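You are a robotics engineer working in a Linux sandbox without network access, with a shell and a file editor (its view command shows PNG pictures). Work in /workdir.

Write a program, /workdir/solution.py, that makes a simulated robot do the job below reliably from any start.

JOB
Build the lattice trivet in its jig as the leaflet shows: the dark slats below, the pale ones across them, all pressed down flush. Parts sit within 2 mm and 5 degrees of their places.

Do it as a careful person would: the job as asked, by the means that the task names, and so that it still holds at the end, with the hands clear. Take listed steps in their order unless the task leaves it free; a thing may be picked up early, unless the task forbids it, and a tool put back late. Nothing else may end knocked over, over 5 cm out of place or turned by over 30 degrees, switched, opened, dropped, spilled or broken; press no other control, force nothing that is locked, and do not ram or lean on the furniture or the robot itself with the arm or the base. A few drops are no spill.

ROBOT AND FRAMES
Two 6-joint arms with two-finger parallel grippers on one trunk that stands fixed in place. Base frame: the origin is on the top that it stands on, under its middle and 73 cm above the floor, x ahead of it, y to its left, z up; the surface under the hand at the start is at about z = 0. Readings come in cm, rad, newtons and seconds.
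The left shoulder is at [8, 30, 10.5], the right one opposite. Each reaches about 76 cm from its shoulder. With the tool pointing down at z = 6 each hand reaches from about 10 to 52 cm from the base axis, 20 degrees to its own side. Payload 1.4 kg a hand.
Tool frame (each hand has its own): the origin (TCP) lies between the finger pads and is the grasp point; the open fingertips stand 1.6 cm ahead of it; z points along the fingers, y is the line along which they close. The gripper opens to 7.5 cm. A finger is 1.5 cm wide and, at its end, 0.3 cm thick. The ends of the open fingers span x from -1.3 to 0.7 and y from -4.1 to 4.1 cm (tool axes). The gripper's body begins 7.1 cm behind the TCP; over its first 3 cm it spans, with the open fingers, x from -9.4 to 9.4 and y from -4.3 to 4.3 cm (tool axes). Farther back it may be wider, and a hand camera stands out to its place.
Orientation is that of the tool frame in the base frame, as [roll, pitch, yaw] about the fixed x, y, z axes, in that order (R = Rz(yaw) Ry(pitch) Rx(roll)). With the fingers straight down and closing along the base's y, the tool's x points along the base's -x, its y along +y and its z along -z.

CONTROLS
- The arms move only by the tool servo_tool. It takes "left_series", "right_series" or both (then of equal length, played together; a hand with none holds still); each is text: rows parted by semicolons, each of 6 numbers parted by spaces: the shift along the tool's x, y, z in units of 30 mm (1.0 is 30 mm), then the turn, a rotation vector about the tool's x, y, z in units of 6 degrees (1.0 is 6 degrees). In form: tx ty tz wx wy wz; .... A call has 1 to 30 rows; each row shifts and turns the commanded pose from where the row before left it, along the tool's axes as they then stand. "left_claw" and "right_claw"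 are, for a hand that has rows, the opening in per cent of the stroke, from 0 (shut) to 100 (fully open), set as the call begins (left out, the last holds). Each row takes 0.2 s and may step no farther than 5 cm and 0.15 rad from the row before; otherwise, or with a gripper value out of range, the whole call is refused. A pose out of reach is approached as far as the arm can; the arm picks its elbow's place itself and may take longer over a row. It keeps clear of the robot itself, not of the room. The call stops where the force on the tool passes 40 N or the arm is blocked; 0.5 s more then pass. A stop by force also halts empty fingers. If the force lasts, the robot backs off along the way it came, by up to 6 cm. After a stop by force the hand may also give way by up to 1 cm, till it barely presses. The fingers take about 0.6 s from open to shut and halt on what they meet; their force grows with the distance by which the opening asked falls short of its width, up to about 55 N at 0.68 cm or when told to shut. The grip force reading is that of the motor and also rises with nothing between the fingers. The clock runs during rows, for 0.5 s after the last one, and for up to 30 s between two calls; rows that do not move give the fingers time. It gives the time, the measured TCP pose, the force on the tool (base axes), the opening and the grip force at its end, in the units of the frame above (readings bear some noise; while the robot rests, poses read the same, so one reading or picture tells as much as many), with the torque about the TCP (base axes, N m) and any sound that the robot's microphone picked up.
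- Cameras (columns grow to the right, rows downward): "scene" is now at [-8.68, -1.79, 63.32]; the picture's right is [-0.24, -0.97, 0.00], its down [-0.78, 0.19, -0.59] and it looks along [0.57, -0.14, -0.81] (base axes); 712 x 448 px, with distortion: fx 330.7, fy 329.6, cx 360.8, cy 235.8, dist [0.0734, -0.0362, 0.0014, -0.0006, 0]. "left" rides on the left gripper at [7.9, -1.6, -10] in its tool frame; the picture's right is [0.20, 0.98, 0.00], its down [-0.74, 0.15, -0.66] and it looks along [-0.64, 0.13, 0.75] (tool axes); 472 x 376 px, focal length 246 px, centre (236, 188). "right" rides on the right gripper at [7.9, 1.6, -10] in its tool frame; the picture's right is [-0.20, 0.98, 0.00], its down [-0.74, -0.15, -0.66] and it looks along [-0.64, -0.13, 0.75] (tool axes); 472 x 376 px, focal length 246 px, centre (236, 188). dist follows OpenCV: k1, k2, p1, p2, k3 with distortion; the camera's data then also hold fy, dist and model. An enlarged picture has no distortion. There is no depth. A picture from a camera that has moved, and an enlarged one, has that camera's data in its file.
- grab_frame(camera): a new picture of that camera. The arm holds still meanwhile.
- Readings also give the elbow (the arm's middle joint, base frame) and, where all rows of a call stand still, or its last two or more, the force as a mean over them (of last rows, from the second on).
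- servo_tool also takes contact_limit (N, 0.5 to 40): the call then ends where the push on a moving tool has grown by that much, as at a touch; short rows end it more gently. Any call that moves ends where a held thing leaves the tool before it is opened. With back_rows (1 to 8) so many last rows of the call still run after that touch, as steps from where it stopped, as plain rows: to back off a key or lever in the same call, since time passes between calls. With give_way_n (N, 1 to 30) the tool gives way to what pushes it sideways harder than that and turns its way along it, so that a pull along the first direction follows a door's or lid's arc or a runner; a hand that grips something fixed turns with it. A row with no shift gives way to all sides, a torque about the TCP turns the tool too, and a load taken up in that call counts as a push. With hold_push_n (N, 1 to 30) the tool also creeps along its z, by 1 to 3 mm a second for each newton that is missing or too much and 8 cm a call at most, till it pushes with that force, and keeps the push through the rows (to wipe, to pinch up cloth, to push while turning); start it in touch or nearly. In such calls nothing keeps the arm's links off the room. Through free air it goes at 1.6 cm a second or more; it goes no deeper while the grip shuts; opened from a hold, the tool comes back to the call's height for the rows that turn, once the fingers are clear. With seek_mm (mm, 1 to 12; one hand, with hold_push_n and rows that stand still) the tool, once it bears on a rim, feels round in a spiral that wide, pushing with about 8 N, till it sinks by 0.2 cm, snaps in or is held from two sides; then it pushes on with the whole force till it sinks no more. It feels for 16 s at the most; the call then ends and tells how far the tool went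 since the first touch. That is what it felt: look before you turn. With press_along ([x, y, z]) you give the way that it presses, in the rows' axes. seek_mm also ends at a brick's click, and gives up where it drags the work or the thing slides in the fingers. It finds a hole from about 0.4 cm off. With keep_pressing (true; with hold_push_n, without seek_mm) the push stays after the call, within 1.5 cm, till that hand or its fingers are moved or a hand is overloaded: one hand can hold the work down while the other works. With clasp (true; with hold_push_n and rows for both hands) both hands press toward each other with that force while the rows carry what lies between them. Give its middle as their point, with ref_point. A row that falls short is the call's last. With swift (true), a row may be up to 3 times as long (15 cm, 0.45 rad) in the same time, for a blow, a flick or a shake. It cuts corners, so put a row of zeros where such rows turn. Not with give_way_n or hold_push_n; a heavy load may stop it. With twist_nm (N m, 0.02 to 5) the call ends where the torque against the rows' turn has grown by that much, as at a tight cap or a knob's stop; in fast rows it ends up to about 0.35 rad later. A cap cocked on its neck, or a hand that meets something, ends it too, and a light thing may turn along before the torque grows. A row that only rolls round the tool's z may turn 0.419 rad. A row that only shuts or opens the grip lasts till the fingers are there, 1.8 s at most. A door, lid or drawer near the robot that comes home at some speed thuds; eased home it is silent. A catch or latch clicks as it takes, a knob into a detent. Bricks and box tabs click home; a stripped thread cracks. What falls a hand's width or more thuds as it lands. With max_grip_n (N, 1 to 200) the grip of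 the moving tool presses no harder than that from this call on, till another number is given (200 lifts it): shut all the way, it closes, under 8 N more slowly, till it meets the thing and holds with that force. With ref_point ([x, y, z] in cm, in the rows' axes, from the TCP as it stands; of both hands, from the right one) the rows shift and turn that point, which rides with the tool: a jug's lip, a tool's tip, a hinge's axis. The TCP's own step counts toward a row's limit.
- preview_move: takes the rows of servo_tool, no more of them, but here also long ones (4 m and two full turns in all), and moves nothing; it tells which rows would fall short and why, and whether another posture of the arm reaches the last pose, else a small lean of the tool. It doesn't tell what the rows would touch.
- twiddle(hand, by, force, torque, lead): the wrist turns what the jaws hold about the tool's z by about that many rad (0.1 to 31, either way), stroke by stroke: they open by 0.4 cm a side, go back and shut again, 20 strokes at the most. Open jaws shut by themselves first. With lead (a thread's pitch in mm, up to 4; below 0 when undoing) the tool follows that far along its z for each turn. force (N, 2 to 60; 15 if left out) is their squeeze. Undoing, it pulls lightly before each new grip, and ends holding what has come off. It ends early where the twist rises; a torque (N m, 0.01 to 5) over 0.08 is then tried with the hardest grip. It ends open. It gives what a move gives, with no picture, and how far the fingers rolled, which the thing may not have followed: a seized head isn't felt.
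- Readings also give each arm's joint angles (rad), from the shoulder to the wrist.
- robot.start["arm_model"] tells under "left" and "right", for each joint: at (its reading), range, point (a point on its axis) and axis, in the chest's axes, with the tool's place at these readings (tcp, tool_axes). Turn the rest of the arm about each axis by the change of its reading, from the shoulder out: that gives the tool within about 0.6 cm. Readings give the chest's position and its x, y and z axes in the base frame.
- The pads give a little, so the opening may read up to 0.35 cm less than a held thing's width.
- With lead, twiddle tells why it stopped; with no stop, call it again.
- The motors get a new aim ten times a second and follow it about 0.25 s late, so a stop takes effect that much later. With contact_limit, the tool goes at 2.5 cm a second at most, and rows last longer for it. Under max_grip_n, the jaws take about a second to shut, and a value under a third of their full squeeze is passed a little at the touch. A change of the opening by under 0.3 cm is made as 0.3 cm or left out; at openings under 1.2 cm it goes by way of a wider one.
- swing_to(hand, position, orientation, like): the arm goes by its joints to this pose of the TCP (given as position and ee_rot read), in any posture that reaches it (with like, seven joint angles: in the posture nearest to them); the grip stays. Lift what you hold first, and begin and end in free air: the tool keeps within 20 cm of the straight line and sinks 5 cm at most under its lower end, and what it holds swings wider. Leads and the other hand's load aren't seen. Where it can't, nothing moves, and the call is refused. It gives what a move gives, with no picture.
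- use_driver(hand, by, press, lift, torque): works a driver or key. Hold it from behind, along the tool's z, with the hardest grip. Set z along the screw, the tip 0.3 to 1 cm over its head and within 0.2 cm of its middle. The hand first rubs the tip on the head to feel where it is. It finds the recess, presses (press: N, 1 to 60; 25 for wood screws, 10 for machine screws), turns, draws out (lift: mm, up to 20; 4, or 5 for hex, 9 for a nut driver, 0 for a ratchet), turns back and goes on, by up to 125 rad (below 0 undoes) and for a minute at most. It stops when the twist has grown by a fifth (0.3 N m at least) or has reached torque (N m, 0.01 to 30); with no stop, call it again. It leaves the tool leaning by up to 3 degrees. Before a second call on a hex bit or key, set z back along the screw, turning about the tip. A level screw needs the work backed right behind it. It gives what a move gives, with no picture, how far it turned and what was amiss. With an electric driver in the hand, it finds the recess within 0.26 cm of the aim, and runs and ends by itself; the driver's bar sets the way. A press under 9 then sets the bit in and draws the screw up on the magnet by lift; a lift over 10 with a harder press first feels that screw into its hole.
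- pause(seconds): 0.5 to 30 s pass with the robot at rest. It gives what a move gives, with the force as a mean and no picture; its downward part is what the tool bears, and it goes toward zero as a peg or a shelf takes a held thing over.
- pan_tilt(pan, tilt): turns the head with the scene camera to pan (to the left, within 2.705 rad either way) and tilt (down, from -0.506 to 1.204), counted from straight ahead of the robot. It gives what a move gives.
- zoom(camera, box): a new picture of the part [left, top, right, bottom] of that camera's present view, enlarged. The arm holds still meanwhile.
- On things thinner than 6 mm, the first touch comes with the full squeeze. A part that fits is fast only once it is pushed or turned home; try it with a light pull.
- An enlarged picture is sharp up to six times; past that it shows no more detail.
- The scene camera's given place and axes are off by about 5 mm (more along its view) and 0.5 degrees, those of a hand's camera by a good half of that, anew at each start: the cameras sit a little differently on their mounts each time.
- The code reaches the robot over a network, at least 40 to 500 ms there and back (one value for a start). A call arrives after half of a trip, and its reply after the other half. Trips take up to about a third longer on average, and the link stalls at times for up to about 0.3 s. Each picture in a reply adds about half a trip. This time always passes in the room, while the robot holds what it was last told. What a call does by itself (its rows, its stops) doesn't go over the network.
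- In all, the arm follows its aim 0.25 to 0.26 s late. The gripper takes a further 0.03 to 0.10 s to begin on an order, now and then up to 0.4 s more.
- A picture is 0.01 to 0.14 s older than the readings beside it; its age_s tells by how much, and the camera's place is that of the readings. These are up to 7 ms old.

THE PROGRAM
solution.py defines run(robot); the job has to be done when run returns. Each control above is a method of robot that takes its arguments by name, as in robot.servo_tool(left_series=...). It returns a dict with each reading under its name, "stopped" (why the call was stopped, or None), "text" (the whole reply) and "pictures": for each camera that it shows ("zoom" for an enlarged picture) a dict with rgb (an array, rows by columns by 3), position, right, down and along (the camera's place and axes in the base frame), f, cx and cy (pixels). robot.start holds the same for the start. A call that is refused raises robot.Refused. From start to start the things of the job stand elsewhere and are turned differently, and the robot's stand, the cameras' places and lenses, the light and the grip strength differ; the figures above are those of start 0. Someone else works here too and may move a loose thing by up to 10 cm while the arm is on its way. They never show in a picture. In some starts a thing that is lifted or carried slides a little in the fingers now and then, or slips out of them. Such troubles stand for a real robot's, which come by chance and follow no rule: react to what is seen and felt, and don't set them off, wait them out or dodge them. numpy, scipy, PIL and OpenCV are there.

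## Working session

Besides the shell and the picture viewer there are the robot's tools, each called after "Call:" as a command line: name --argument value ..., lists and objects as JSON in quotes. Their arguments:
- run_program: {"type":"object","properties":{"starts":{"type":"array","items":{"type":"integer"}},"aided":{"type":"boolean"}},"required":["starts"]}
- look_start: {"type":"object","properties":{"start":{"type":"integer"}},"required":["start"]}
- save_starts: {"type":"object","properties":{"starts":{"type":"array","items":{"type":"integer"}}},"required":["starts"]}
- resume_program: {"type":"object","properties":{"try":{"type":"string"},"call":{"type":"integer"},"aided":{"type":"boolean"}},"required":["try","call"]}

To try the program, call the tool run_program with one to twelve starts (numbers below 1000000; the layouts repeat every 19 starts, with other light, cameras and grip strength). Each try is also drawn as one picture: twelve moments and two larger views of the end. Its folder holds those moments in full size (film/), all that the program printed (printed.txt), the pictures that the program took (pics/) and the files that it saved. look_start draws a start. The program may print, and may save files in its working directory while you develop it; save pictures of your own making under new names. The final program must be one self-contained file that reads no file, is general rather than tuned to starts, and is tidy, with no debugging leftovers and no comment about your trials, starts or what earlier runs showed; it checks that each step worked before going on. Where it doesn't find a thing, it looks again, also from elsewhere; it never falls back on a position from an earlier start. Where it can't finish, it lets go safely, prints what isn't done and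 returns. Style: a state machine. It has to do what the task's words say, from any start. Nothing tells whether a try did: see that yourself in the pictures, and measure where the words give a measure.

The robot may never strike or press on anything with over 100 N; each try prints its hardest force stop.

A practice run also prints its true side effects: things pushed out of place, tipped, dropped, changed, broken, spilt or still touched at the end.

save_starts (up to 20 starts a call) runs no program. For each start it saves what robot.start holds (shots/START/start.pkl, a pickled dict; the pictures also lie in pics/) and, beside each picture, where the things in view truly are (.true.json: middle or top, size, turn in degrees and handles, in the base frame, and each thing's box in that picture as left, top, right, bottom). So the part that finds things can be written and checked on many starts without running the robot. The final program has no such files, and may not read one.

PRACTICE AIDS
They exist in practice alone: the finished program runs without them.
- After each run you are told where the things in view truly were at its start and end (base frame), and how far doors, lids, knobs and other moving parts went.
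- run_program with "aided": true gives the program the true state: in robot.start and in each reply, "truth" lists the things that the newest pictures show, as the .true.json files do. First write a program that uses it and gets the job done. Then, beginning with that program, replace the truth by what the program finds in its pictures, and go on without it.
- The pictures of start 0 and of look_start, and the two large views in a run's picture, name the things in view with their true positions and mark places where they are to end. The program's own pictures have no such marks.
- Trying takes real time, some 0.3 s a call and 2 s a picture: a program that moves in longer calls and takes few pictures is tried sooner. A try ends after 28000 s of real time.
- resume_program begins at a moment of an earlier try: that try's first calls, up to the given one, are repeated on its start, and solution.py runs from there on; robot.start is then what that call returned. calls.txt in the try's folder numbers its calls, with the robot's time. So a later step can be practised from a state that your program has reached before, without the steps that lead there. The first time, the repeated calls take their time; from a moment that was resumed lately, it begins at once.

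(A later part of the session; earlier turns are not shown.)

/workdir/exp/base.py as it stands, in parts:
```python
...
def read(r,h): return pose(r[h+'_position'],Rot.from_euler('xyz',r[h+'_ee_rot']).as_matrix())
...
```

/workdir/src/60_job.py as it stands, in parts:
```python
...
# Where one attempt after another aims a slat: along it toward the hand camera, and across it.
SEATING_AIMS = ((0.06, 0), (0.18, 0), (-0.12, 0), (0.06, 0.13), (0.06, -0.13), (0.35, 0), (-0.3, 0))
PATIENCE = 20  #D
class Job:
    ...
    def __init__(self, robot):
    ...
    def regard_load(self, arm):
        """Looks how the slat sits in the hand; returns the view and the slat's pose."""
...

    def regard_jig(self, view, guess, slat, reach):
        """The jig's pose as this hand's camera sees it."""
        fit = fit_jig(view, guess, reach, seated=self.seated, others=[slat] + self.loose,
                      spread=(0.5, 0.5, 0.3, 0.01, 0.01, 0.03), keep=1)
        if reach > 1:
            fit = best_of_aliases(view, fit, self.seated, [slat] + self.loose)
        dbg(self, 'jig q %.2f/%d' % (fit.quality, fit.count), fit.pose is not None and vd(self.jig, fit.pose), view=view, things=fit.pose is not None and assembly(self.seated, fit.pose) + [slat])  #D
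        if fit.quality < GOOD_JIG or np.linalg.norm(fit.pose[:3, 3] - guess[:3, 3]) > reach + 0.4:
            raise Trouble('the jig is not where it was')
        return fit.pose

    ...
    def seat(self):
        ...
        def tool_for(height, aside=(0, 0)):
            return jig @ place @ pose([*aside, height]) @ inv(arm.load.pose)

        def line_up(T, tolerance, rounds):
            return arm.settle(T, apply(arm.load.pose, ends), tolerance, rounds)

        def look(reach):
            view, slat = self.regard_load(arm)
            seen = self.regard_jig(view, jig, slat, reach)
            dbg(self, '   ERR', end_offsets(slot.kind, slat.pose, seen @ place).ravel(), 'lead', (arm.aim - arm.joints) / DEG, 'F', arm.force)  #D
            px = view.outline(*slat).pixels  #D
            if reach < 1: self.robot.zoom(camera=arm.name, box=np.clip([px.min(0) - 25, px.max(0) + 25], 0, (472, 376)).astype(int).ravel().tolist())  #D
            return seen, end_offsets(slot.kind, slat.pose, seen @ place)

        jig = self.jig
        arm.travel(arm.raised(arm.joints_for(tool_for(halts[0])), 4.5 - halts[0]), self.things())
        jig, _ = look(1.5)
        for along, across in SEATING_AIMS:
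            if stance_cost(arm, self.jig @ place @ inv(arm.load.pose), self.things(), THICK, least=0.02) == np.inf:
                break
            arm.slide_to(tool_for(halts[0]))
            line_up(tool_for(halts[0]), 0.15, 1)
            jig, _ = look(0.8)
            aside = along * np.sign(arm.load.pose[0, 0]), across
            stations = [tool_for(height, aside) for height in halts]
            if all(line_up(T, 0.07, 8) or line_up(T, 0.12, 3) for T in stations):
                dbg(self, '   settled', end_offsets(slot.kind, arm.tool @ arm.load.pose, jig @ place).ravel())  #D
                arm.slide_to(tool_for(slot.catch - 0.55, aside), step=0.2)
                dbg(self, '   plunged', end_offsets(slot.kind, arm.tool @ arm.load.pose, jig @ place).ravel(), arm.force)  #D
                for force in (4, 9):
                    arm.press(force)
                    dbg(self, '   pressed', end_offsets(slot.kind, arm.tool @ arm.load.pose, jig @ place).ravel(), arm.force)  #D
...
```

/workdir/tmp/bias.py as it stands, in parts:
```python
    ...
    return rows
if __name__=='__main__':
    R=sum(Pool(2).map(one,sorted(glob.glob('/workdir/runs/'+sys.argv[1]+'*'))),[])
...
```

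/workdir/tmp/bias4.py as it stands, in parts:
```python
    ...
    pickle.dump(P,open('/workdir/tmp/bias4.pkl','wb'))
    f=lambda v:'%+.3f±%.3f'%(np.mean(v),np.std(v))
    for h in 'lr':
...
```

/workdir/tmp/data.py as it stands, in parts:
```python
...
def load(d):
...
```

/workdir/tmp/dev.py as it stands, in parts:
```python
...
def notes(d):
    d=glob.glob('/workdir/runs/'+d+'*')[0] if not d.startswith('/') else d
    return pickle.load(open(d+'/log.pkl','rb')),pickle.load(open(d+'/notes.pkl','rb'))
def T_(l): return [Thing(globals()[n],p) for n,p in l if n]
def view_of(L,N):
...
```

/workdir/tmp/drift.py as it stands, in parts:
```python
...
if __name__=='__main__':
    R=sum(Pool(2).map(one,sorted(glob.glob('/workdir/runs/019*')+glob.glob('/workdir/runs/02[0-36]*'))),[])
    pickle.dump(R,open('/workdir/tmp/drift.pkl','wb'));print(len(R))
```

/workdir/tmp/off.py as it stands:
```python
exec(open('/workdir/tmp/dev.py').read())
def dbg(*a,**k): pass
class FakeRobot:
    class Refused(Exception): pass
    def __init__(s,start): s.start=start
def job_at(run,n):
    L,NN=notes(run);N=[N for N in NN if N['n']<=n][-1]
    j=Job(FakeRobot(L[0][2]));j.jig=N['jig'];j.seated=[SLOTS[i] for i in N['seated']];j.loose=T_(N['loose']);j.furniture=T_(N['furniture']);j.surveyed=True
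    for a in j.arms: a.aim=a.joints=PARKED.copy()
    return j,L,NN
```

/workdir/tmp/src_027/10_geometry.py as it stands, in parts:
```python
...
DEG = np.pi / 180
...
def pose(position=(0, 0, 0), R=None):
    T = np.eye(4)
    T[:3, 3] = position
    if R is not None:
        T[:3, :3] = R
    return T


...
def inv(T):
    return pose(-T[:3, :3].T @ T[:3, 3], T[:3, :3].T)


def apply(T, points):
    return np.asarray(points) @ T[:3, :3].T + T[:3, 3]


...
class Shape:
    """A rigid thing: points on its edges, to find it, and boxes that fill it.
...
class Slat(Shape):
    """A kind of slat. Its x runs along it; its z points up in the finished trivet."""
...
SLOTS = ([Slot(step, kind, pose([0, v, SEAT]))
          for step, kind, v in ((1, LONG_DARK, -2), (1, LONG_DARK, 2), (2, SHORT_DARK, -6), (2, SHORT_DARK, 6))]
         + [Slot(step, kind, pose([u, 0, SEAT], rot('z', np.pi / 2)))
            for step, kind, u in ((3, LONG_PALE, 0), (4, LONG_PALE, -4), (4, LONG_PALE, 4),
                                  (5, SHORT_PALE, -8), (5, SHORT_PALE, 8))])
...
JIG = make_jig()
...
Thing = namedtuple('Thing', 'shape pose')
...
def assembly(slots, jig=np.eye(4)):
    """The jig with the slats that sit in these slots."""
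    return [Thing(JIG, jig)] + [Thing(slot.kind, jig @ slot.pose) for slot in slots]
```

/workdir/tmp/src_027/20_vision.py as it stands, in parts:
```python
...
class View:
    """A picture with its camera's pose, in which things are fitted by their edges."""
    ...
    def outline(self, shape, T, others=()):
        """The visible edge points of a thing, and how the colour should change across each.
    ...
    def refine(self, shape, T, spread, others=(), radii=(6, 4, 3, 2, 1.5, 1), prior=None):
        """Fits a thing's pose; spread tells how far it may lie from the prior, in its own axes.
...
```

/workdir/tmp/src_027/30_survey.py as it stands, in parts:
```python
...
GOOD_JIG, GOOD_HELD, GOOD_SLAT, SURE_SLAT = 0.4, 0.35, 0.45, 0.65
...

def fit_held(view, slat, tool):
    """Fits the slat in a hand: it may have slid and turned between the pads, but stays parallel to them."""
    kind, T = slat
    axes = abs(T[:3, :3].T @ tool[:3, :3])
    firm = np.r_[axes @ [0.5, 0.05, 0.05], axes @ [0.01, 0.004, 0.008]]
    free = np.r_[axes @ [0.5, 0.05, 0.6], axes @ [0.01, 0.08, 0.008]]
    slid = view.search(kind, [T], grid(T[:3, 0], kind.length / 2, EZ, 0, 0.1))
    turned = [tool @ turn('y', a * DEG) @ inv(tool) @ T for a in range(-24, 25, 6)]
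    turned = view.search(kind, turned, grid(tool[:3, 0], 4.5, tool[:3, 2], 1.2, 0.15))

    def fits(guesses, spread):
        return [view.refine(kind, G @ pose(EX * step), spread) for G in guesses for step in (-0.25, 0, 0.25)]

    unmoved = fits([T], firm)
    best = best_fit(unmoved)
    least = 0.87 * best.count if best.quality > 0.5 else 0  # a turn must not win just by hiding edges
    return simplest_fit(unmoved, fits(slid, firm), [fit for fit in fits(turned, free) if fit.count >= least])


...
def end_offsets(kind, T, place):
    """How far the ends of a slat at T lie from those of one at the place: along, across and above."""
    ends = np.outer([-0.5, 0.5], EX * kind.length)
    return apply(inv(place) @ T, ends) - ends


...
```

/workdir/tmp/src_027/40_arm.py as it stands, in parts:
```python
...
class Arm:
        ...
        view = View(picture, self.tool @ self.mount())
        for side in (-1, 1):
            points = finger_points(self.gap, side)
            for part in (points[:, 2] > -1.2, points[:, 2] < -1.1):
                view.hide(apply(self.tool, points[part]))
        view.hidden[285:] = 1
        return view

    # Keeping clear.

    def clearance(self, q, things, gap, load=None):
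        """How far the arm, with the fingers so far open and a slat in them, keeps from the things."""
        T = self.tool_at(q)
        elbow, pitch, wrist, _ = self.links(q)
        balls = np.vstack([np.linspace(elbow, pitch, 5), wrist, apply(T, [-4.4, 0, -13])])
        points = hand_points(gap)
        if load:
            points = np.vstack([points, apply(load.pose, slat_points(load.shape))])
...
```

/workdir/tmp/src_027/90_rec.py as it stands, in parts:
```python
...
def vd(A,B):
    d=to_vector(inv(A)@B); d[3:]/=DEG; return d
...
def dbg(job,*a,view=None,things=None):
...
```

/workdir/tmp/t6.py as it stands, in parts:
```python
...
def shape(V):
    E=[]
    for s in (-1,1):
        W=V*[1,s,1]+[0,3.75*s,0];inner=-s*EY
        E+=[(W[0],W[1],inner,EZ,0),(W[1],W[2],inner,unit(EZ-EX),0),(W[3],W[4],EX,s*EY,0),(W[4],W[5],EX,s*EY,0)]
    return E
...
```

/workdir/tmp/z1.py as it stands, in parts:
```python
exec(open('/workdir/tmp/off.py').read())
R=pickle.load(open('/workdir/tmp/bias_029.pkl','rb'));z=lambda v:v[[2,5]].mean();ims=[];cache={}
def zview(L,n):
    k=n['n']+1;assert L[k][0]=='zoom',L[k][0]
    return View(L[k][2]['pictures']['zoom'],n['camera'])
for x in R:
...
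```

View /workdir/tmp/b.png

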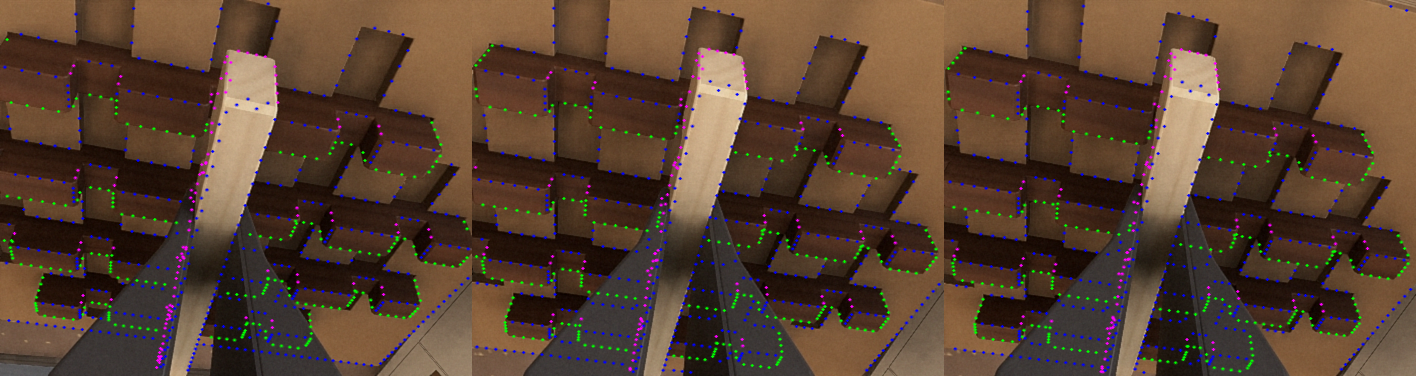

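```bash
cd /workdir; sed -i "s#glob.glob('/workdir/runs/019\*')+glob.glob('/workdir/runs/02\[0-36\]\*')#glob.glob('/workdir/runs/019*')+glob.glob('/workdir/runs/02[0-369]*')#" tmp/drift.py; python3 tmp/drift.py; cat > tmp/drift2.py <<'EOF'
exec(open('/workdir/tmp/off.py').read())
R=pickle.load(open('/workdir/tmp/drift.pkl','rb'))
np.set_printoptions(precision=2,suppress=True,linewidth=200)
L=pickle.load(open('/workdir/runs/029_start129/log.pkl','rb'))
for r in R:
    if r['d']=='029_start129' and r['n'] in (182,288,370,460):
        print(r['d'],r['n'],r['prev'],r['look'])
        p=None
        for i,(n,a,q) in r['S'].items():
            if p and i>r['look']: print('  ',i,'daim',((a-p[0])/DEG).round(1),'dq',((q-p[1])/DEG).round(1),'lead',((a-q)/DEG).round(1),L[i][2]['left_wrist_force'])
            p=a,q
        for i in (r['look'],r['n']+3): print('    ',[(t['name'][0]+t['name'].split()[1][0],t['centre'],t['tilt']) for t in L[i][2]['truth'] if 'slat' in t['name'] and abs(t['centre'][1]-10.8)<9 and (t['tilt'] or 'maple' in t['name'])])
EOF
python3 tmp/drift2.py
```

```text
457
029_start129 182 175 177
   179 daim [-0.1  0.   0.6 -0.8 -0.1  0.1] dq [-0.2 -0.   0.5 -0.6 -0.2 -0.1] lead [-0.1  0.3 -0.1 -0.1 -0.2  0.2] [0.1, -0.8, 0.5]
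   180 daim [ 0.1  0.4  2.3 -2.7  0.1  0.2] dq [ 0.1  0.2  2.2 -2.8  0.1  0.5] lead [-0.1  0.5 -0.  -0.1 -0.2 -0.1] [0.3, 0.7, 0.1]
   181 daim [-0.1  0.2  0.1  0.1 -0.  -0.3] dq [-0.1  0.2  0.2 -0.2 -0.1 -0.2] lead [-0.   0.4 -0.2  0.2 -0.1 -0.2] [0.4, -0.3, 0.6]
   182 daim [ 0.1  0.3  1.5 -1.7  0.1 -0.1] dq [ 0.2  0.   1.1 -1.4 -0.2 -0.1] lead [-0.1  0.7  0.1 -0.1  0.2 -0.3] [2.5, -1.2, 2.1]
   183 daim [ 0.1  0.3  0.7  0.6 -0.4  0.3] dq [ 0.  -0.1  1.  -1.  -0.4  0.1] lead [-0.   1.1 -0.2  1.5  0.2 -0. ] [1.7, 0.3, 2.4]
   184 daim [ 0.   1.1  1.9 -0.4 -0.5  0.2] dq [-0.1  0.1  0.7 -0.8 -0.4 -0. ] lead [0.1 2.  1.  1.9 0.1 0.2] [1.9, 0.2, 6.0]
     [('lm', [37.5, 11.0, 7.6], 1)]
     [('sw', [37.0, 4.4, 4.5], 43), ('lm', [37.5, 10.8, 5.1], 2)]
029_start129 288 281 283
   285 daim [-0.1 -0.   0.5 -0.5 -0.   0.4] dq [ 0.   0.1  0.5 -0.6  0.   0.4] lead [-0.2  0.3 -0.2 -0.1 -0.3 -0.1] [0.3, -0.6, 0.1]
   286 daim [-0.1 -0.1  0.   0.1 -0.1  0. ] dq [-0.1 -0.   0.1 -0.  -0.  -0.1] lead [-0.2  0.3 -0.2  0.  -0.4  0. ] [0.6, -1.2, 0.0]
   287 daim [-0.   0.2  2.1 -2.4 -0.   0.1] dq [-0.1  0.2  1.9 -2.2 -0.2  0.1] lead [-0.1  0.3  0.  -0.2 -0.3 -0. ] [2.4, -1.0, 2.5]
   288 daim [ 0.1  0.4  1.9 -2.2  0.1 -0. ] dq [-0.1  0.1  1.2 -1.6 -0.7 -0.1] lead [ 0.1  0.5  0.7 -0.8  0.6  0.1] [1.4, -1.7, 3.8]
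   289 daim [-0.1  0.5  0.1  0.9 -1.2 -0. ] dq [ 0.  -0.2  0.3 -0.2 -0.3 -0. ] lead [-0.   1.2  0.4  0.3 -0.3  0.1] [-1.0, 0.5, 3.5]
   290 daim [ 0.   1.   1.2 -0.  -1.   0. ] dq [-0.2  0.5  0.7 -0.7 -0.6 -0.2] lead [ 0.2  1.7  1.   1.  -0.7  0.3] [0.3, 0.7, 5.6]
     [('lm', [37.6, 10.9, 7.2], 3)]
     [('sw', [37.1, 4.4, 4.6], 42), ('lm', [37.6, 10.8, 5.1], 2)]
029_start129 370 365 367
   369 daim [ 0.   0.3  2.3 -2.6  0.   0. ] dq [ 0.1  0.1  2.1 -2.4 -0.   0.1] lead [ 0.2  0.3  0.4 -0.6 -0.1  0.1] [0.2, -0.6, 1.9]
   370 daim [-0.   0.5  1.8 -2.2  0.1 -0. ] dq [-0.   0.   1.3 -1.7 -0.6 -0.1] lead [ 0.2  0.8  0.9 -1.1  0.5  0.2] [0.7, 0.0, 4.7]
   371 daim [-0.2  0.2 -0.2  1.2 -1.1 -0.1] dq [-0.1 -0.   0.1  0.  -0.4  0. ] lead [ 0.1  1.   0.6  0.1 -0.2  0. ] [-0.7, 0.4, 2.4]
   372 daim [-0.1  1.2  1.   0.2 -1.   0.1] dq [-0.3  0.7  0.4 -0.3 -0.8 -0.2] lead [ 0.3  1.5  1.3  0.6 -0.5  0.3] [0.6, 0.0, 4.6]
     [('lm', [37.6, 10.9, 6.9], 4)]
     [('sw', [37.1, 4.4, 4.6], 42), ('lm', [37.6, 10.8, 5.2], 1)]
029_start129 460 448 451
   453 daim [ 0.2 -0.3  0.  -0.2  0.3  0.2] dq [ 0.2 -0.3 -0.1 -0.1  0.1  0.1] lead [ 0.2 -0.4 -0.2 -0.2 -0.1  0. ] [0.3, 0.2, 1.0]
   454 daim [ 0.  -0.   0.2 -0.   0.2  0.1] dq [-0.  -0.1  0.  -0.   0.1 -0. ] lead [ 0.3 -0.2 -0.  -0.1  0.1  0.1] [1.4, -1.6, 0.2]
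   455 daim [0.1 0.1 0.1 0.  0.1 0.1] dq [-0.1 -0.   0.3 -0.   0.1  0. ] lead [ 0.4 -0.1 -0.2 -0.1  0.1  0.2] [-5.1, 3.4, -2.9]
   456 daim [ 0.1  0.4  2.1 -2.5  0.1  0.1] dq [ 0.1  0.   1.3 -2.1  0.1  0. ] lead [ 0.4  0.3  0.6 -0.5  0.1  0.2] [0.4, -0.2, 1.1]
   457 daim [ 0.   0.4  0.7 -0.4 -0.   0. ] dq [ 0.1  0.1  1.2 -0.8 -0.1 -0.1] lead [0.4 0.5 0.1 0.  0.1 0.3] [-0.5, 0.4, 1.1]
   458 daim [-0.1  0.2 -0.5  0.5  0.   0.1] dq [ 0.2  0.4 -0.4  0.3  0.1  0.2] lead [ 0.1  0.4 -0.   0.2  0.1  0.2] [5.0, -3.0, 1.4]
   459 daim [-0.2 -0.1 -0.1  0.2 -0.1 -0.2] dq [-0.3  0.1 -0.1  0.2 -0.1 -0.1] lead [0.2 0.2 0.  0.2 0.1 0.1] [-0.6, -0.3, -0.5]
   460 daim [ 0.1  0.1  1.7 -2.   0.  -0. ] dq [ 0.1 -0.1  1.6 -2.  -0.1  0. ] lead [0.2 0.4 0.1 0.2 0.2 0.1] [0.8, -1.4, 0.1]
   461 daim [-0.2  0.6  0.7 -0.1 -0.8 -0. ] dq [-0.2  0.8  0.3 -0.3 -0.7 -0.1] lead [0.2 0.2 0.4 0.4 0.1 0.2] [-1.0, 0.8, 0.6]
   462 daim [-0.2  2.   1.2 -0.3 -1.4 -0.1] dq [ 0.   0.3  0.1 -0.3 -0.2  0. ] lead [-0.   2.   1.5  0.3 -1.1  0.1] [1.2, -1.0, 7.7]
     [('lm', [37.5, 11.0, 7.0], 0)]
     [('lm', [37.5, 10.8, 4.5], 1)]
```

```bash
cd /workdir; cat > tmp/z2.py <<'EOF'
exec(open('/workdir/tmp/off.py').read())
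from multiprocessing import Pool
R=pickle.load(open('/workdir/tmp/bias_029.pkl','rb'));z=lambda v:v[[2,5]].mean()
def zview(L,n):
    v0=view_of(L,n);v=View(L[n['n']+1][2]['pictures']['zoom'],n['camera']);k=v.focal/v0.focal
    v.hidden=cv2.warpAffine(v0.hidden,np.c_[np.eye(2)*k,v.centre-k*v0.centre],v.hidden.shape[::-1],flags=cv2.INTER_NEAREST)
    return v0,v
def one(d):
    L,NN=notes('/workdir/runs/'+d);N={n['n']:n for n in NN if n['tag'].startswith('jig q')};out=[]
    for x in R:
        if x['d']!=d or 'bias' not in x: continue
        x['v']=[]
        for m in (x['pre'][0],x['n']+4):
            n=N[m];v0,v=zview(L,n);th=T_(n['things']);jig,slat=th[0].pose,th[-1];seated=[SLOTS[i] for i in n['seated']]
            tool=n['tools']['lr'.index(x['hand'])];T=slat.pose;axes=abs(T[:3,:3].T@tool[:3,:3])
            firm=np.r_[axes@[.5,.05,.05],axes@[.01,.004,.008]];free=np.r_[axes@[.5,.05,.3],axes@[.01,.03,.008]]
            ax=T[:3,0]*x['sign'];p=[0,0,-1.1]
            fs=[v.refine(slat.shape,T,s,radii=(4,3,2,1.5,1.5,1,1)) for s in(firm,free)]
            fj=v.refine(assembly(seated),jig,(.5,.5,.3,.01,.01,.03),[slat],radii=(4,3,2,1.5,1))
            fo=v.refine(JIG,jig,(.5,.5,.3,.01,.01,.03),th[1:],radii=(4,3,2,1.5,1))
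            rel=lambda S,J:apply(inv(J),apply(S,p))
            dirj=jig[:3,:3].T@ax
            x['v'].append([(rel(S,J)-rel(T,jig))@dirj for S,J in((fs[0].pose,jig),(fs[1].pose,jig),(T,fj.pose),(fs[1].pose,fj.pose),(fs[1].pose,fo.pose))]+[(rel(fs[1].pose,fj.pose)-rel(T,jig))[2],fs[1].quality])
        out.append(x)
    return out
if __name__=='__main__':
    P=sum(Pool(2).map(one,sorted({x['d'] for x in R})),[])
    f=lambda v:'%+.3f±%.3f'%(np.mean(v),np.std(v))
    for col in('pale','dark'):
      for h in 'lr':
        r=[x for x in P if x['hand']==h and col in x['kind']];ok=[x for x in r if z(x['e'])<.2]
        if len(r)<3: continue
        print(col,h,len(r),'bias',f([x['bias'] for x in r]),*[f([x['bias']+x['v'][0][k] for x in r]) for k in range(5)],'q',f([x['v'][0][6] for x in r]))
        print(col,h,len(ok),'cam ',f([x['e'][0]*x['sign'] for x in ok]),*[f([x['e'][0]*x['sign']+x['v'][1][k] for x in ok]) for k in range(5)],'z',f([z(x['e']) for x in ok]),f([z(x['e'])+x['v'][1][5] for x in ok]))
    for x in P:
        if x['ns']==4: print(x['d'],x['n'],x['hand'],'%+.2f'%x['bias'],np.array(x['v'][0]))
EOF
python3 tmp/z2.py
```

```text
pale l 13 bias -0.045±0.058 -0.044±0.057 -0.013±0.047 -0.044±0.060 -0.011±0.047 +0.009±0.042 q +0.600±0.073
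pale l 10 cam  -0.002±0.049 +0.007±0.038 +0.013±0.024 -0.005±0.048 +0.009±0.029 +0.038±0.037 z -0.121±0.085 -0.102±0.073
pale r 21 bias +0.028±0.085 +0.024±0.074 +0.011±0.069 +0.024±0.086 +0.007±0.072 +0.015±0.060 q +0.626±0.042
pale r 20 cam  +0.058±0.066 +0.059±0.062 +0.026±0.053 +0.054±0.060 +0.022±0.054 +0.032±0.052 z -0.010±0.064 -0.020±0.049
dark l 16 bias +0.018±0.059 +0.016±0.056 +0.008±0.053 +0.016±0.061 +0.007±0.055 +0.006±0.053 q +0.492±0.030
dark l 15 cam  -0.010±0.064 -0.017±0.057 -0.016±0.062 -0.010±0.062 -0.016±0.059 -0.016±0.060 z +0.055±0.072 +0.056±0.058
029_start128 242 r +0.06 [-0.   -0.02 -0.   -0.03 -0.02  0.01  0.66]
029_start129 181 l -0.12 [ 0.01  0.11 -0.01  0.1   0.12  0.12  0.66]
029_start129 287 l -0.10 [ 0.01  0.07 -0.    0.06  0.08  0.03  0.64]
029_start129 369 l -0.02 [-0.01  0.07  0.01  0.09  0.08  0.03  0.58]
029_start129 459 l -0.03 [-0.01  0.01  0.    0.01  0.03  0.06  0.73]
029_start130 193 r +0.03 [-0.01 -0.02 -0.01 -0.03 -0.02  0.02  0.68]
029_start140 188 l -0.08 [0.   0.03 0.01 0.04 0.04 0.02 0.59]
029_start148 179 l +0.01 [-0.01 -0.03  0.   -0.02 -0.03  0.01  0.6 ]
029_start170 193 l -0.12 [ 0.    0.11 -0.    0.1   0.11  0.08  0.62]
```

```bash
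cd /workdir; cat > tmp/z3.py <<'EOF'
exec(open('/workdir/tmp/z2.py').read().split('def one')[0])
VAR=[(0,.3,.03,0),(1,.3,.03,0),(1,.05,.03,0),(1,.3,.004,0),(1,.15,.02,0),(1,.6,.08,0),(1,.3,.03,1)]
def dense(kind):
    k=Slat.__new__(Slat);d=Shape.__init__.__defaults__;Shape.__init__.__defaults__=(.2,);k.__init__(kind.name,kind.look,kind.length,len(kind.notches));Shape.__init__.__defaults__=d;return k
DENSE={k:dense(k) for k in KIND.values()}
def one(d):
    L,NN=notes('/workdir/runs/'+d);N={n['n']:n for n in NN if n['tag'].startswith('jig q')};out=[]
    for x in R:
        if x['d']!=d: continue
        x['v']=[]
        for m in (x['pre'][0],x['n']+4):
            n=N[m];V=zview(L,n);th=T_(n['things']);jig,slat=th[0].pose,th[-1]
            tool=n['tools']['lr'.index(x['hand'])];T=slat.pose;axes=abs(T[:3,:3].T@tool[:3,:3]);ax=T[:3,0]*x['sign'];p=[0,0,-1.1]
            fo=V[0].refine(JIG,jig,(.5,.5,.3,.01,.01,.03),th[1:],radii=(3,2,1.5,1))
            rel=lambda S,J:apply(inv(J),apply(S,p));row=[]
            for zi,h,pi,de in VAR:
                S=V[zi].refine(DENSE[slat.shape] if de else slat.shape,T,np.r_[axes@[.5,.05,h],axes@[.01,pi,.008]],radii=(4,3,2,1.5,1.5,1,1) if zi else (2,1.5,1,1)).pose
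                e=end_offsets(slat.shape,S,fo.pose@inv(jig)@T)
                row.append(((rel(S,fo.pose)-rel(T,jig))@(jig[:3,:3].T@ax),e[:,2].mean(),(e[1,2]-e[0,2])*x['sign']))
            x['v'].append(row)
        x['v']=np.array(x['v']);out.append(x)
    return out
if __name__=='__main__':
    P=sum(Pool(2).map(one,sorted({x['d'] for x in R})),[])
    f=lambda v:'%+.3f±%.3f'%(np.mean(v),np.std(v))
    for col in('pale','dark'):
        r=[x for x in P if col in x['kind'] and 'bias' in x];ok=[x for x in P if col in x['kind'] and z(x['e'])<.2]
        tl=lambda x:(x['e'][5]-x['e'][2])*x['sign']
        print(col,len(r),len(ok),'bias',f([x['bias'] for x in r]),'cam',f([x['e'][0]*x['sign'] for x in ok]),'z',f([z(x['e']) for x in ok]),'tilt',f([tl(x) for x in ok]))
        for k,v in enumerate(VAR): print('  ',v,f([x['bias']+x['v'][0,k,0] for x in r]),f([x['e'][0]*x['sign']+x['v'][1,k,0] for x in ok]),f([z(x['e'])+x['v'][1,k,1] for x in ok]),f([tl(x)+x['v'][1,k,2] for x in ok]))
    for x in P:
        if x['ns']==4: print(x['d'],x['n'],x['hand'],'%+.2f'%x['bias'],x['v'][0,0],x['v'][0,1])
EOF
python3 tmp/z3.py
```

```text
pale 34 30 bias -0.000±0.083 cam +0.038±0.067 z -0.047±0.088 tilt +0.059±0.101
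   (0, 0.3, 0.03, 0) +0.030±0.061 +0.062±0.059 -0.003±0.073 +0.034±0.093
   (1, 0.3, 0.03, 0) +0.019±0.053 +0.041±0.048 -0.033±0.057 +0.027±0.096
   (1, 0.05, 0.03, 0) +0.017±0.058 +0.042±0.049 -0.037±0.069 +0.036±0.095
   (1, 0.3, 0.004, 0) +0.021±0.058 +0.060±0.055 -0.038±0.048 +0.072±0.102
   (1, 0.15, 0.02, 0) +0.022±0.058 +0.050±0.053 -0.038±0.058 +0.049±0.095
   (1, 0.6, 0.08, 0) +0.017±0.050 +0.034±0.048 -0.018±0.074 -0.014±0.150
   (1, 0.3, 0.03, 1) +0.023±0.048 +0.052±0.052 -0.025±0.057 +0.038±0.099
dark 17 24 bias +0.025±0.064 cam -0.001±0.070 z +0.065±0.062 tilt -0.008±0.080
   (0, 0.3, 0.03, 0) +0.020±0.062 -0.002±0.068 +0.079±0.061 -0.011±0.077
   (1, 0.3, 0.03, 0) +0.014±0.060 -0.010±0.072 +0.066±0.054 -0.016±0.094
   (1, 0.05, 0.03, 0) +0.021±0.065 -0.005±0.071 +0.069±0.059 -0.013±0.100
   (1, 0.3, 0.004, 0) +0.025±0.068 -0.007±0.070 +0.065±0.055 -0.004±0.079
   (1, 0.15, 0.02, 0) +0.019±0.064 -0.005±0.070 +0.069±0.051 -0.004±0.075
   (1, 0.6, 0.08, 0) +0.007±0.061 -0.015±0.069 +0.071±0.083 -0.057±0.220
   (1, 0.3, 0.03, 1) +0.034±0.063 +0.019±0.085 +0.088±0.056 -0.020±0.099
029_start128 242 r +0.06 [ 0.01  0.04 -0.05] [-0.02  0.01 -0.13]
029_start129 181 l -0.12 [0.09 0.1  0.15] [0.11 0.14 0.18]
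029_start129 287 l -0.10 [0.05 0.02 0.2 ] [0.07 0.03 0.32]
029_start129 369 l -0.02 [0.06 0.02 0.26] [0.07 0.03 0.37]
029_start129 459 l -0.03 [0.03 0.07 0.02] [0.03 0.07 0.03]
029_start130 193 r +0.03 [-0.01  0.02 -0.1 ] [-0.01  0.04 -0.08]
029_start140 188 l -0.08 [0.06 0.06 0.15] [0.03 0.01 0.16]
029_start148 179 l +0.01 [ 0.02  0.06 -0.01] [-0.03  0.01 -0.06]
029_start170 193 l -0.12 [0.09 0.07 0.13] [0.11 0.08 0.19]
```

```bash
cd /workdir; python3 - <<'EOF'
def sub(p,a,b):
    s=open(p).read();assert s.count(a)==1,(p,a);open(p,'w').write(s.replace(a,b))
sub('src/60_job.py',"""            px = view.outline(*slat).pixels  #D
            if reach < 1: self.robot.zoom(camera=arm.name, box=np.clip([px.min(0) - 25, px.max(0) + 25], 0, (472, 376)).astype(int).ravel().tolist())  #D
""","")
sub('src/30_survey.py','''def fit_held(view, slat, tool):
    """Fits the slat in a hand: it may have slid and turned between the pads, but stays parallel to them."""
    kind, T = slat
    axes = abs(T[:3, :3].T @ tool[:3, :3])
    firm = np.r_[axes @ [0.5, 0.05, 0.05], axes @ [0.01, 0.004, 0.008]]
    free = np.r_[axes @ [0.5, 0.05, 0.6], axes @ [0.01, 0.08, 0.008]]
''','''def held_spread(T, tool, depth, pitch):
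    """The spread for fitting a slat that may have slid and turned between the pads, but stays parallel to them."""
    axes = abs(T[:3, :3].T @ tool[:3, :3])
    return np.r_[axes @ [0.5, 0.05, depth], axes @ [0.01, pitch, 0.008]]


def fit_held(view, slat, tool):
    """Fits the slat in a hand; it is taken to sit as before unless the picture clearly shows otherwise."""
    kind, T = slat
    firm, free = held_spread(T, tool, 0.05, 0.004), held_spread(T, tool, 0.6, 0.08)
''')
sub('src/40_arm.py','''    # Keeping clear.
''','''    def enlarge(self, view, pixels):
        """An enlargement of the part of the present view that holds these pixels."""
        box = np.clip([pixels.min(0) - 25, pixels.max(0) + 25], 0, view.hidden.shape[::-1]).astype(int)
        close = View(self.robot.zoom(camera=self.name, box=box.ravel().tolist())['pictures']['zoom'], view.camera)
        scale = close.focal / view.focal
        warp = np.c_[np.eye(2) * scale, close.centre - scale * view.centre]
        close.hidden = cv2.warpAffine(view.hidden, warp, close.hidden.shape[::-1], flags=cv2.INTER_NEAREST)
        return close

    # Keeping clear.
''')
sub('src/60_job.py','''    def regard_jig(self, view, guess, slat, reach):
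''','''    def regard_closely(self, arm, view, slat):
        """Refits the slat in the hand on an enlargement, which also shows a slight tilt; returns its pose."""
        close = arm.enlarge(view, view.outline(*slat).pixels)
        fit = close.refine(*slat, held_spread(slat.pose, arm.tool, 0.3, 0.03), radii=(4, 3, 2, 1.5, 1.5, 1, 1))
        dbg(self, 'close q %.2f/%d' % (fit.quality, fit.count), vd(slat.pose, fit.pose))  #D
        if fit.quality > GOOD_HELD:
            arm.load = Thing(slat.shape, inv(arm.tool) @ fit.pose)
        return Thing(slat.shape, arm.tool @ arm.load.pose)

    def regard_jig(self, view, guess, slat, reach):
''')
sub('src/60_job.py','''        def look(reach):
            view, slat = self.regard_load(arm)
''','''        def look(reach, closely=False):
            view, slat = self.regard_load(arm)
            if closely:
                slat = self.regard_closely(arm, view, slat)
''')
sub('src/60_job.py','''            line_up(tool_for(halts[0]), 0.15, 1)
            jig, _ = look(0.8)
''','''            line_up(tool_for(halts[0]), 0.15, 1)
            jig, _ = look(0.8, closely=True)
''')
sub('src/60_job.py','((0.06, 0), (0.18, 0), (-0.12, 0), (0.06, 0.13), (0.06, -0.13), (0.35, 0), (-0.3, 0))','((0.03, 0), (0.16, 0), (-0.12, 0), (0.03, 0.13), (0.03, -0.13), (0.35, 0), (-0.3, 0))')
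EOF
./build.sh
```

```text
1846 solution.py
```

Call:
run_program --starts '[129,148,167,186,110,170,113,134]' --aided true

```text
start 129: the program ran to its end; ended at 958 s after 479 calls; force stops 0; side effects: none; picture: runs/030_start129/film.png
truly, at the start (base frame, cm): trivet jig middle [37.6, 10.8, 2.0], turned -5.0 degrees; long walnut slat middle [36.4, 50.8, 1.9], turned 146.0 degrees; long walnut slat middle [30.7, 26.4, 2.0], turned 9.0 degrees; short walnut slat middle [28.8, 36.6, 2.0], turned 176.0 degrees; short walnut slat middle [43.7, 34.0, 2.0], turned -8.0 degrees; long maple slat middle [39.0, -9.9, 1.8], turned -150.0 degrees; long maple slat middle [34.5, -23.5, 2.0], turned 1.0 degrees; long maple slat middle [33.7, -28.3, 2.0], turned 0.0 degrees; short maple slat middle [32.9, -18.7, 2.0], turned -1.0 degrees; short maple slat middle [38.1, -36.6, 1.9], turned 82.0 degrees; dark slat board middle [35.1, 37.5, 0.5], turned -88.0 degrees; pale slat board middle [34.5, -23.5, 0.5], turned -90.0 degrees; trivet leaflet middle [62.7, 8.1, 13.3], turned -90.0 degrees; orange featherboard middle [33.4, 66.0, 0.7], turned 1.0 degrees
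truly, at the end (base frame, cm): trivet jig middle [37.6, 10.8, 2.0], turned -5.0 degrees; long walnut slat middle [37.4, 8.8, 4.5], turned 175.0 degrees; long walnut slat middle [37.7, 12.8, 4.5], turned -5.0 degrees; short walnut slat middle [38.1, 16.7, 4.5], turned 175.0 degrees; short walnut slat middle [37.1, 4.8, 4.5], turned -5.0 degrees; long maple slat middle [41.6, 10.4, 4.5], turned -95.0 degrees; long maple slat middle [37.6, 10.8, 4.5], turned 85.0 degrees; long maple slat middle [33.6, 11.1, 4.5], turned 85.0 degrees; short maple slat middle [29.6, 11.5, 4.5], turned 85.0 degrees; short maple slat middle [45.5, 10.1, 4.5], turned 85.0 degrees; orange featherboard middle [33.4, 66.0, 0.7], turned 1.0 degrees; new featherboard middle [33.4, 75.5, 0.7], turned -4.0 degrees; dark slat board middle [35.1, 37.5, 0.5], turned -88.0 degrees
Setback: the long pale slat does not sit flush.
Setback: a short dark slat does not sit in its place.
Setback: the fingers did not close on the short dark slat as they should.
Setback: the short pale slat does not sit flush.
The trivet is built.

start 148: the program ran to its end; ended at 637 s after 384 calls; force stops 0; side effects: none; picture: runs/030_start148/film.png
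truly, at the start (base frame, cm): trivet jig middle [37.6, 10.8, 2.0], turned -5.0 degrees; long walnut slat middle [36.4, 50.8, 1.9], turned 146.0 degrees; long walnut slat middle [30.7, 26.4, 2.0], turned 9.0 degrees; short walnut slat middle [28.8, 36.6, 2.0], turned 176.0 degrees; short walnut slat middle [43.7, 34.0, 2.0], turned -8.0 degrees; long maple slat middle [39.0, -9.9, 1.8], turned -150.0 degrees; long maple slat middle [34.5, -23.5, 2.0], turned 1.0 degrees; long maple slat middle [33.7, -28.3, 2.0], turned 0.0 degrees; short maple slat middle [32.9, -18.7, 2.0], turned -1.0 degrees; short maple slat middle [38.1, -36.6, 1.9], turned 82.0 degrees; dark slat board middle [35.1, 37.5, 0.5], turned -88.0 degrees; pale slat board middle [34.5, -23.5, 0.5], turned -90.0 degrees; trivet leaflet middle [62.7, 8.1, 13.3], turned -90.0 degrees; orange featherboard middle [33.4, 66.0, 0.7], turned 1.0 degrees
truly, at the end (base frame, cm): trivet jig middle [37.6, 10.8, 2.0], turned -5.0 degrees; long walnut slat middle [37.4, 8.8, 4.5], turned 175.0 degrees; long walnut slat middle [37.7, 12.8, 4.5], turned -5.0 degrees; short walnut slat middle [38.1, 16.8, 4.5], turned 175.0 degrees; short walnut slat middle [37.1, 4.8, 4.5], turned -5.0 degrees; long maple slat middle [37.6, 10.8, 4.5], turned 85.0 degrees; long maple slat middle [41.6, 10.5, 4.5], turned 85.0 degrees; long maple slat middle [33.6, 11.1, 4.5], turned 85.0 degrees; short maple slat middle [29.6, 11.5, 4.5], turned 85.0 degrees; short maple slat middle [45.5, 10.1, 4.5], turned -95.0 degrees; orange featherboard middle [33.4, 66.0, 0.7], turned 1.0 degrees; new featherboard middle [33.4, 75.5, 0.7], turned -4.0 degrees; dark slat board middle [35.1, 37.5, 0.5], turned -88.0 degrees
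The trivet is built.

start 167: the program ran to its end; ended at 642 s after 412 calls; force stops 0; side effects: none; picture: runs/030_start167/film.png
truly, at the start (base frame, cm): trivet jig middle [37.6, 10.8, 2.0], turned -5.0 degrees; long walnut slat middle [36.4, 50.8, 1.9], turned 146.0 degrees; long walnut slat middle [30.7, 26.4, 2.0], turned 9.0 degrees; short walnut slat middle [28.8, 36.6, 2.0], turned 176.0 degrees; short walnut slat middle [43.7, 34.0, 2.0], turned -8.0 degrees; long maple slat middle [39.0, -9.9, 1.8], turned -150.0 degrees; long maple slat middle [34.5, -23.5, 2.0], turned 1.0 degrees; long maple slat middle [33.7, -28.3, 2.0], turned 0.0 degrees; short maple slat middle [32.9, -18.7, 2.0], turned -1.0 degrees; short maple slat middle [38.1, -36.6, 1.9], turned 82.0 degrees; dark slat board middle [35.1, 37.5, 0.5], turned -88.0 degrees; pale slat board middle [34.5, -23.5, 0.5], turned -90.0 degrees; trivet leaflet middle [62.7, 8.1, 13.3], turned -90.0 degrees; orange featherboard middle [33.4, 66.0, 0.7], turned 1.0 degrees
truly, at the end (base frame, cm): trivet jig middle [37.6, 10.8, 2.0], turned -5.0 degrees; long walnut slat middle [37.4, 8.8, 4.5], turned 175.0 degrees; long walnut slat middle [37.7, 12.8, 4.5], turned -5.0 degrees; short walnut slat middle [38.1, 16.8, 4.5], turned 175.0 degrees; short walnut slat middle [37.0, 4.8, 4.5], turned -5.0 degrees; long maple slat middle [37.5, 10.8, 4.5], turned 85.0 degrees; long maple slat middle [41.5, 10.5, 4.5], turned 85.0 degrees; long maple slat middle [33.5, 11.1, 4.5], turned 85.0 degrees; short maple slat middle [29.6, 11.4, 4.5], turned 85.0 degrees; short maple slat middle [45.5, 10.1, 4.5], turned -95.0 degrees; orange featherboard middle [33.4,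 66.0, 0.7], turned 1.0 degrees; new featherboard middle [33.4, 75.5, 0.7], turned -4.0 degrees; dark slat board middle [35.1, 37.5, 0.5], turned -88.0 degrees
Setback: the left arm was stopped (stopped in row 5 (left hand): the held thing left the tool; the commanded pose is now the measured one).
The trivet is built.

start 186: the program ran to its end; ended at 656 s after 380 calls; force stops 0; side effects: none; picture: runs/030_start186/film.png
truly, at the start (base frame, cm): trivet jig middle [37.6, 10.8, 2.0], turned -5.0 degrees; long walnut slat middle [36.4, 50.8, 1.9], turned 146.0 degrees; long walnut slat middle [30.7, 26.4, 2.0], turned 9.0 degrees; short walnut slat middle [28.8, 36.6, 2.0], turned 176.0 degrees; short walnut slat middle [43.7, 34.0, 2.0], turned -8.0 degrees; long maple slat middle [39.0, -9.9, 1.8], turned -150.0 degrees; long maple slat middle [34.5, -23.5, 2.0], turned 1.0 degrees; long maple slat middle [33.7, -28.3, 2.0], turned 0.0 degrees; short maple slat middle [32.9, -18.7, 2.0], turned -1.0 degrees; short maple slat middle [38.1, -36.6, 1.9], turned 82.0 degrees; dark slat board middle [35.1, 37.5, 0.5], turned -88.0 degrees; pale slat board middle [34.5, -23.5, 0.5], turned -90.0 degrees; trivet leaflet middle [62.7, 8.1, 13.3], turned -90.0 degrees; orange featherboard middle [33.4, 66.0, 0.7], turned 1.0 degrees
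truly, at the end (base frame, cm): trivet jig middle [37.6, 10.8, 2.0], turned -5.0 degrees; long walnut slat middle [37.4, 8.8, 4.5], turned 175.0 degrees; long walnut slat middle [37.7, 12.8, 4.5], turned -5.0 degrees; short walnut slat middle [38.1, 16.8, 4.5], turned 175.0 degrees; short walnut slat middle [37.0, 4.8, 4.5], turned -5.0 degrees; long maple slat middle [37.5, 10.8, 4.5], turned 85.0 degrees; long maple slat middle [33.6, 11.1, 4.5], turned 85.0 degrees; long maple slat middle [41.5, 10.5, 4.5], turned 85.0 degrees; short maple slat middle [29.6, 11.5, 4.5], turned 85.0 degrees; short maple slat middle [45.5, 10.1, 4.5], turned 85.0 degrees; orange featherboard middle [33.4, 66.0, 0.7], turned 1.0 degrees; new featherboard middle [33.4, 75.5, 0.7], turned -4.0 degrees; dark slat board middle [35.1, 37.5, 0.5], turned -88.0 degrees
Setback: the right arm was stopped (stopped in row 17 (right hand): the held thing left the tool; the commanded pose is now the measured one).
The trivet is built.

start 110: the program ran to its end; ended at 679 s after 365 calls; force stops 0; side effects: none; picture: runs/030_start110/film.png
truly, at the start (base frame, cm): trivet jig middle [37.6, 10.8, 2.0], turned -5.0 degrees; long walnut slat middle [36.4, 50.8, 1.9], turned 146.0 degrees; long walnut slat middle [30.7, 26.4, 2.0], turned 9.0 degrees; short walnut slat middle [28.8, 36.6, 2.0], turned 176.0 degrees; short walnut slat middle [43.7, 34.0, 2.0], turned -8.0 degrees; long maple slat middle [39.0, -9.9, 1.8], turned -150.0 degrees; long maple slat middle [34.5, -23.5, 2.0], turned 1.0 degrees; long maple slat middle [33.7, -28.3, 2.0], turned 0.0 degrees; short maple slat middle [32.9, -18.7, 2.0], turned -1.0 degrees; short maple slat middle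 [38.1, -36.6, 1.9], turned 82.0 degrees; dark slat board middle [35.1, 37.5, 0.5], turned -88.0 degrees; pale slat board middle [34.5, -23.5, 0.5], turned -90.0 degrees; trivet leaflet middle [62.7, 8.1, 13.3], turned -90.0 degrees; orange featherboard middle [33.4, 66.0, 0.7], turned 1.0 degrees
truly, at the end (base frame, cm): trivet jig middle [37.6, 10.8, 2.0], turned -5.0 degrees; long walnut slat middle [37.4, 8.8, 4.5], turned 175.0 degrees; long walnut slat middle [37.7, 12.8, 4.5], turned -5.0 degrees; short walnut slat middle [38.1, 16.8, 4.5], turned 175.0 degrees; short walnut slat middle [37.1, 4.8, 4.5], turned -5.0 degrees; long maple slat middle [37.6, 10.8, 4.5], turned 85.0 degrees; long maple slat middle [41.5, 10.5, 4.5], turned 85.0 degrees; long maple slat middle [33.6, 11.1, 4.5], turned 85.0 degrees; short maple slat middle [29.6, 11.5, 4.5], turned 85.0 degrees; short maple slat middle [45.5, 10.1, 4.5], turned -95.0 degrees; orange featherboard middle [33.4, 66.0, 0.7], turned 1.0 degrees; new featherboard middle [33.4, 75.5, 0.7], turned -4.0 degrees; dark slat board middle [35.1, 37.5, 0.5], turned -88.0 degrees
The trivet is built.

start 170: the program ran to its end; ended at 772 s after 411 calls; force stops 0; side effects: none; picture: runs/030_start170/film.png
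truly, at the start (base frame, cm): trivet jig middle [31.1, 12.2, 2.0], turned -116.0 degrees; long walnut slat middle [27.5, 45.5, 2.0], turned -2.0 degrees; long walnut slat middle [28.5, 33.8, 2.0], turned 0.0 degrees; short walnut slat middle [36.7, 39.2, 2.0], turned 165.0 degrees; short walnut slat middle [33.5, 54.7, 2.0], turned -171.0 degrees; long maple slat middle [30.3, -8.9, 2.0], turned 2.0 degrees; long maple slat middle [25.4, -13.3, 2.0], turned -172.0 degrees; long maple slat middle [22.2, -22.9, 2.0], turned 174.0 degrees; short maple slat middle [38.7, -22.7, 2.0], turned 18.0 degrees; short maple slat middle [27.1, -28.1, 2.0], turned -2.0 degrees; pale slat board middle [29.5, -18.5, 0.5], turned -90.0 degrees; dark slat board middle [29.5, 42.5, 0.5], turned -90.0 degrees; trivet leaflet middle [57.5, 12.0, 13.3], turned -90.0 degrees; orange featherboard middle [28.4, 71.0, 0.7], turned 1.0 degrees
truly, at the end (base frame, cm): trivet jig middle [31.1, 12.2, 2.0], turned -116.0 degrees; long walnut slat middle [32.8, 11.3, 4.5], turned -116.0 degrees; long walnut slat middle [29.3, 13.1, 4.5], turned -116.0 degrees; short walnut slat middle [25.7, 14.9, 4.5], turned 64.0 degrees; short walnut slat middle [36.4, 9.5, 4.5], turned 64.0 degrees; long maple slat middle [31.0, 12.2, 4.5], turned -27.0 degrees; long maple slat middle [29.3, 8.6, 4.5], turned 154.0 degrees; long maple slat middle [32.8, 15.8, 4.5], turned -27.0 degrees; short maple slat middle [34.6, 19.4, 4.5], turned -27.0 degrees; short maple slat middle [27.5, 5.0, 4.5], turned -27.0 degrees; orange featherboard middle [28.4, 71.0, 0.7], turned 1.0 degrees; dark slat board middle [29.5, 42.5, 0.5], turned -90.0 degrees
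Setback: the long dark slat does not sit flush.
The trivet is built.

start 113: the program ran to its end; ended at 863 s after 397 calls; force stops 0; side effects: none; picture: runs/030_start113/film.png
truly, at the start (base frame, cm): trivet jig middle [31.1, 12.2, 2.0], turned -116.0 degrees; long walnut slat middle [27.5, 45.5, 2.0], turned -2.0 degrees; long walnut slat middle [28.5, 33.8, 2.0], turned 0.0 degrees; short walnut slat middle [36.7, 39.2, 2.0], turned 165.0 degrees; short walnut slat middle [33.5, 54.7, 2.0], turned -171.0 degrees; long maple slat middle [30.3, -8.9, 2.0], turned 2.0 degrees; long maple slat middle [25.4, -13.3, 2.0], turned -172.0 degrees; long maple slat middle [22.2, -22.9, 2.0], turned 174.0 degrees; short maple slat middle [38.7, -22.7, 2.0], turned 18.0 degrees; short maple slat middle [27.1, -28.1, 2.0], turned -2.0 degrees; pale slat board middle [29.5, -18.5, 0.5], turned -90.0 degrees; dark slat board middle [29.5, 42.5, 0.5], turned -90.0 degrees; trivet leaflet middle [57.5, 12.0, 13.3], turned -90.0 degrees; orange featherboard middle [28.4, 71.0, 0.7], turned 1.0 degrees
truly, at the end (base frame, cm): trivet jig middle [28.2, 11.3, 2.0], turned -117.0 degrees; long walnut slat middle [30.0, 10.5, 4.5], turned -117.0 degrees; long walnut slat middle [26.4, 12.2, 4.5], turned -117.0 degrees; short walnut slat middle [22.9, 14.0, 4.5], turned 63.0 degrees; short walnut slat middle [33.6, 8.7, 4.5], turned 63.0 degrees; long maple slat middle [28.2, 11.4, 4.5], turned -27.0 degrees; long maple slat middle [26.4, 7.8, 4.5], turned 153.0 degrees; long maple slat middle [30.0, 14.9, 4.5], turned -27.0 degrees; short maple slat middle [31.8, 18.5, 4.5], turned 154.0 degrees; short maple slat middle [24.6, 4.2, 4.5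], turned -26.0 degrees; orange featherboard middle [28.4, 71.0, 0.7], turned 1.0 degrees; dark slat board middle [29.5, 42.5, 0.5], turned -90.0 degrees; new featherboard middle [28.4, 80.5, 0.7], turned -4.0 degrees
Setback: the right hand does not see the jig where it was.
The trivet is built.

start 134: the program ran to its end; ended at 841 s after 454 calls; force stops 0; side effects: none; picture: runs/030_start134/film.png
truly, at the start (base frame, cm): trivet jig middle [35.0, 2.0, 2.0], turned -90.0 degrees; long walnut slat middle [44.1, 34.5, 2.0], turned -85.0 degrees; long walnut slat middle [26.9, 17.0, 0.6], turned 1.0 degrees; short walnut slat middle [31.3, 29.7, 2.0], turned -11.0 degrees; short walnut slat middle [26.9, 41.4, 2.0], turned 131.0 degrees; long maple slat middle [39.1, -15.7, 2.0], turned -164.0 degrees; long maple slat middle [33.0, -26.6, 2.0], turned -2.0 degrees; long maple slat middle [31.9, -31.3, 2.0], turned -3.0 degrees; short maple slat middle [31.6, -21.7, 2.0], turned -4.0 degrees; short maple slat middle [30.4, -40.2, 0.6], turned 176.0 degrees; dark slat board middle [33.2, 33.2, 0.5], turned -80.0 degrees; pale slat board middle [33.0, -26.6, 0.5], turned -93.0 degrees; orange featherboard middle [33.4, 61.0, 0.7], turned 1.0 degrees; trivet leaflet middle [62.5, 2.0, 13.3], turned -90.0 degrees; new featherboard middle [33.4, 70.5, 0.7], turned -4.0 degrees
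truly, at the end (base frame, cm): trivet jig middle [35.0, 2.0, 2.0], turned -90.0 degrees; long walnut slat middle [33.0, 2.0, 4.5], turned 90.0 degrees; long walnut slat middle [37.0, 2.0, 4.5], turned 90.0 degrees; short walnut slat middle [41.0, 2.0, 4.5], turned -90.0 degrees; short walnut slat middle [29.0, 2.0, 4.5], turned 90.0 degrees; long maple slat middle [34.9, 6.0, 4.5], turned -180.0 degrees; long maple slat middle [34.9, -2.0, 4.5], turned 0.0 degrees; long maple slat middle [34.9, 2.0, 4.5], turned 0.0 degrees; short maple slat middle [34.9, -6.0, 4.5], turned 0.0 degrees; short maple slat middle [34.9, 10.0, 4.5], turned 0.0 degrees; orange featherboard middle [33.4, 61.0, 0.7], turned 1.0 degrees; new featherboard middle [33.4, 70.5, 0.7], turned -4.0 degrees; dark slat board middle [33.2, 33.2, 0.5], turned -80.0 degrees
Setback: the short dark slat is not where it was.
The trivet is built.
```

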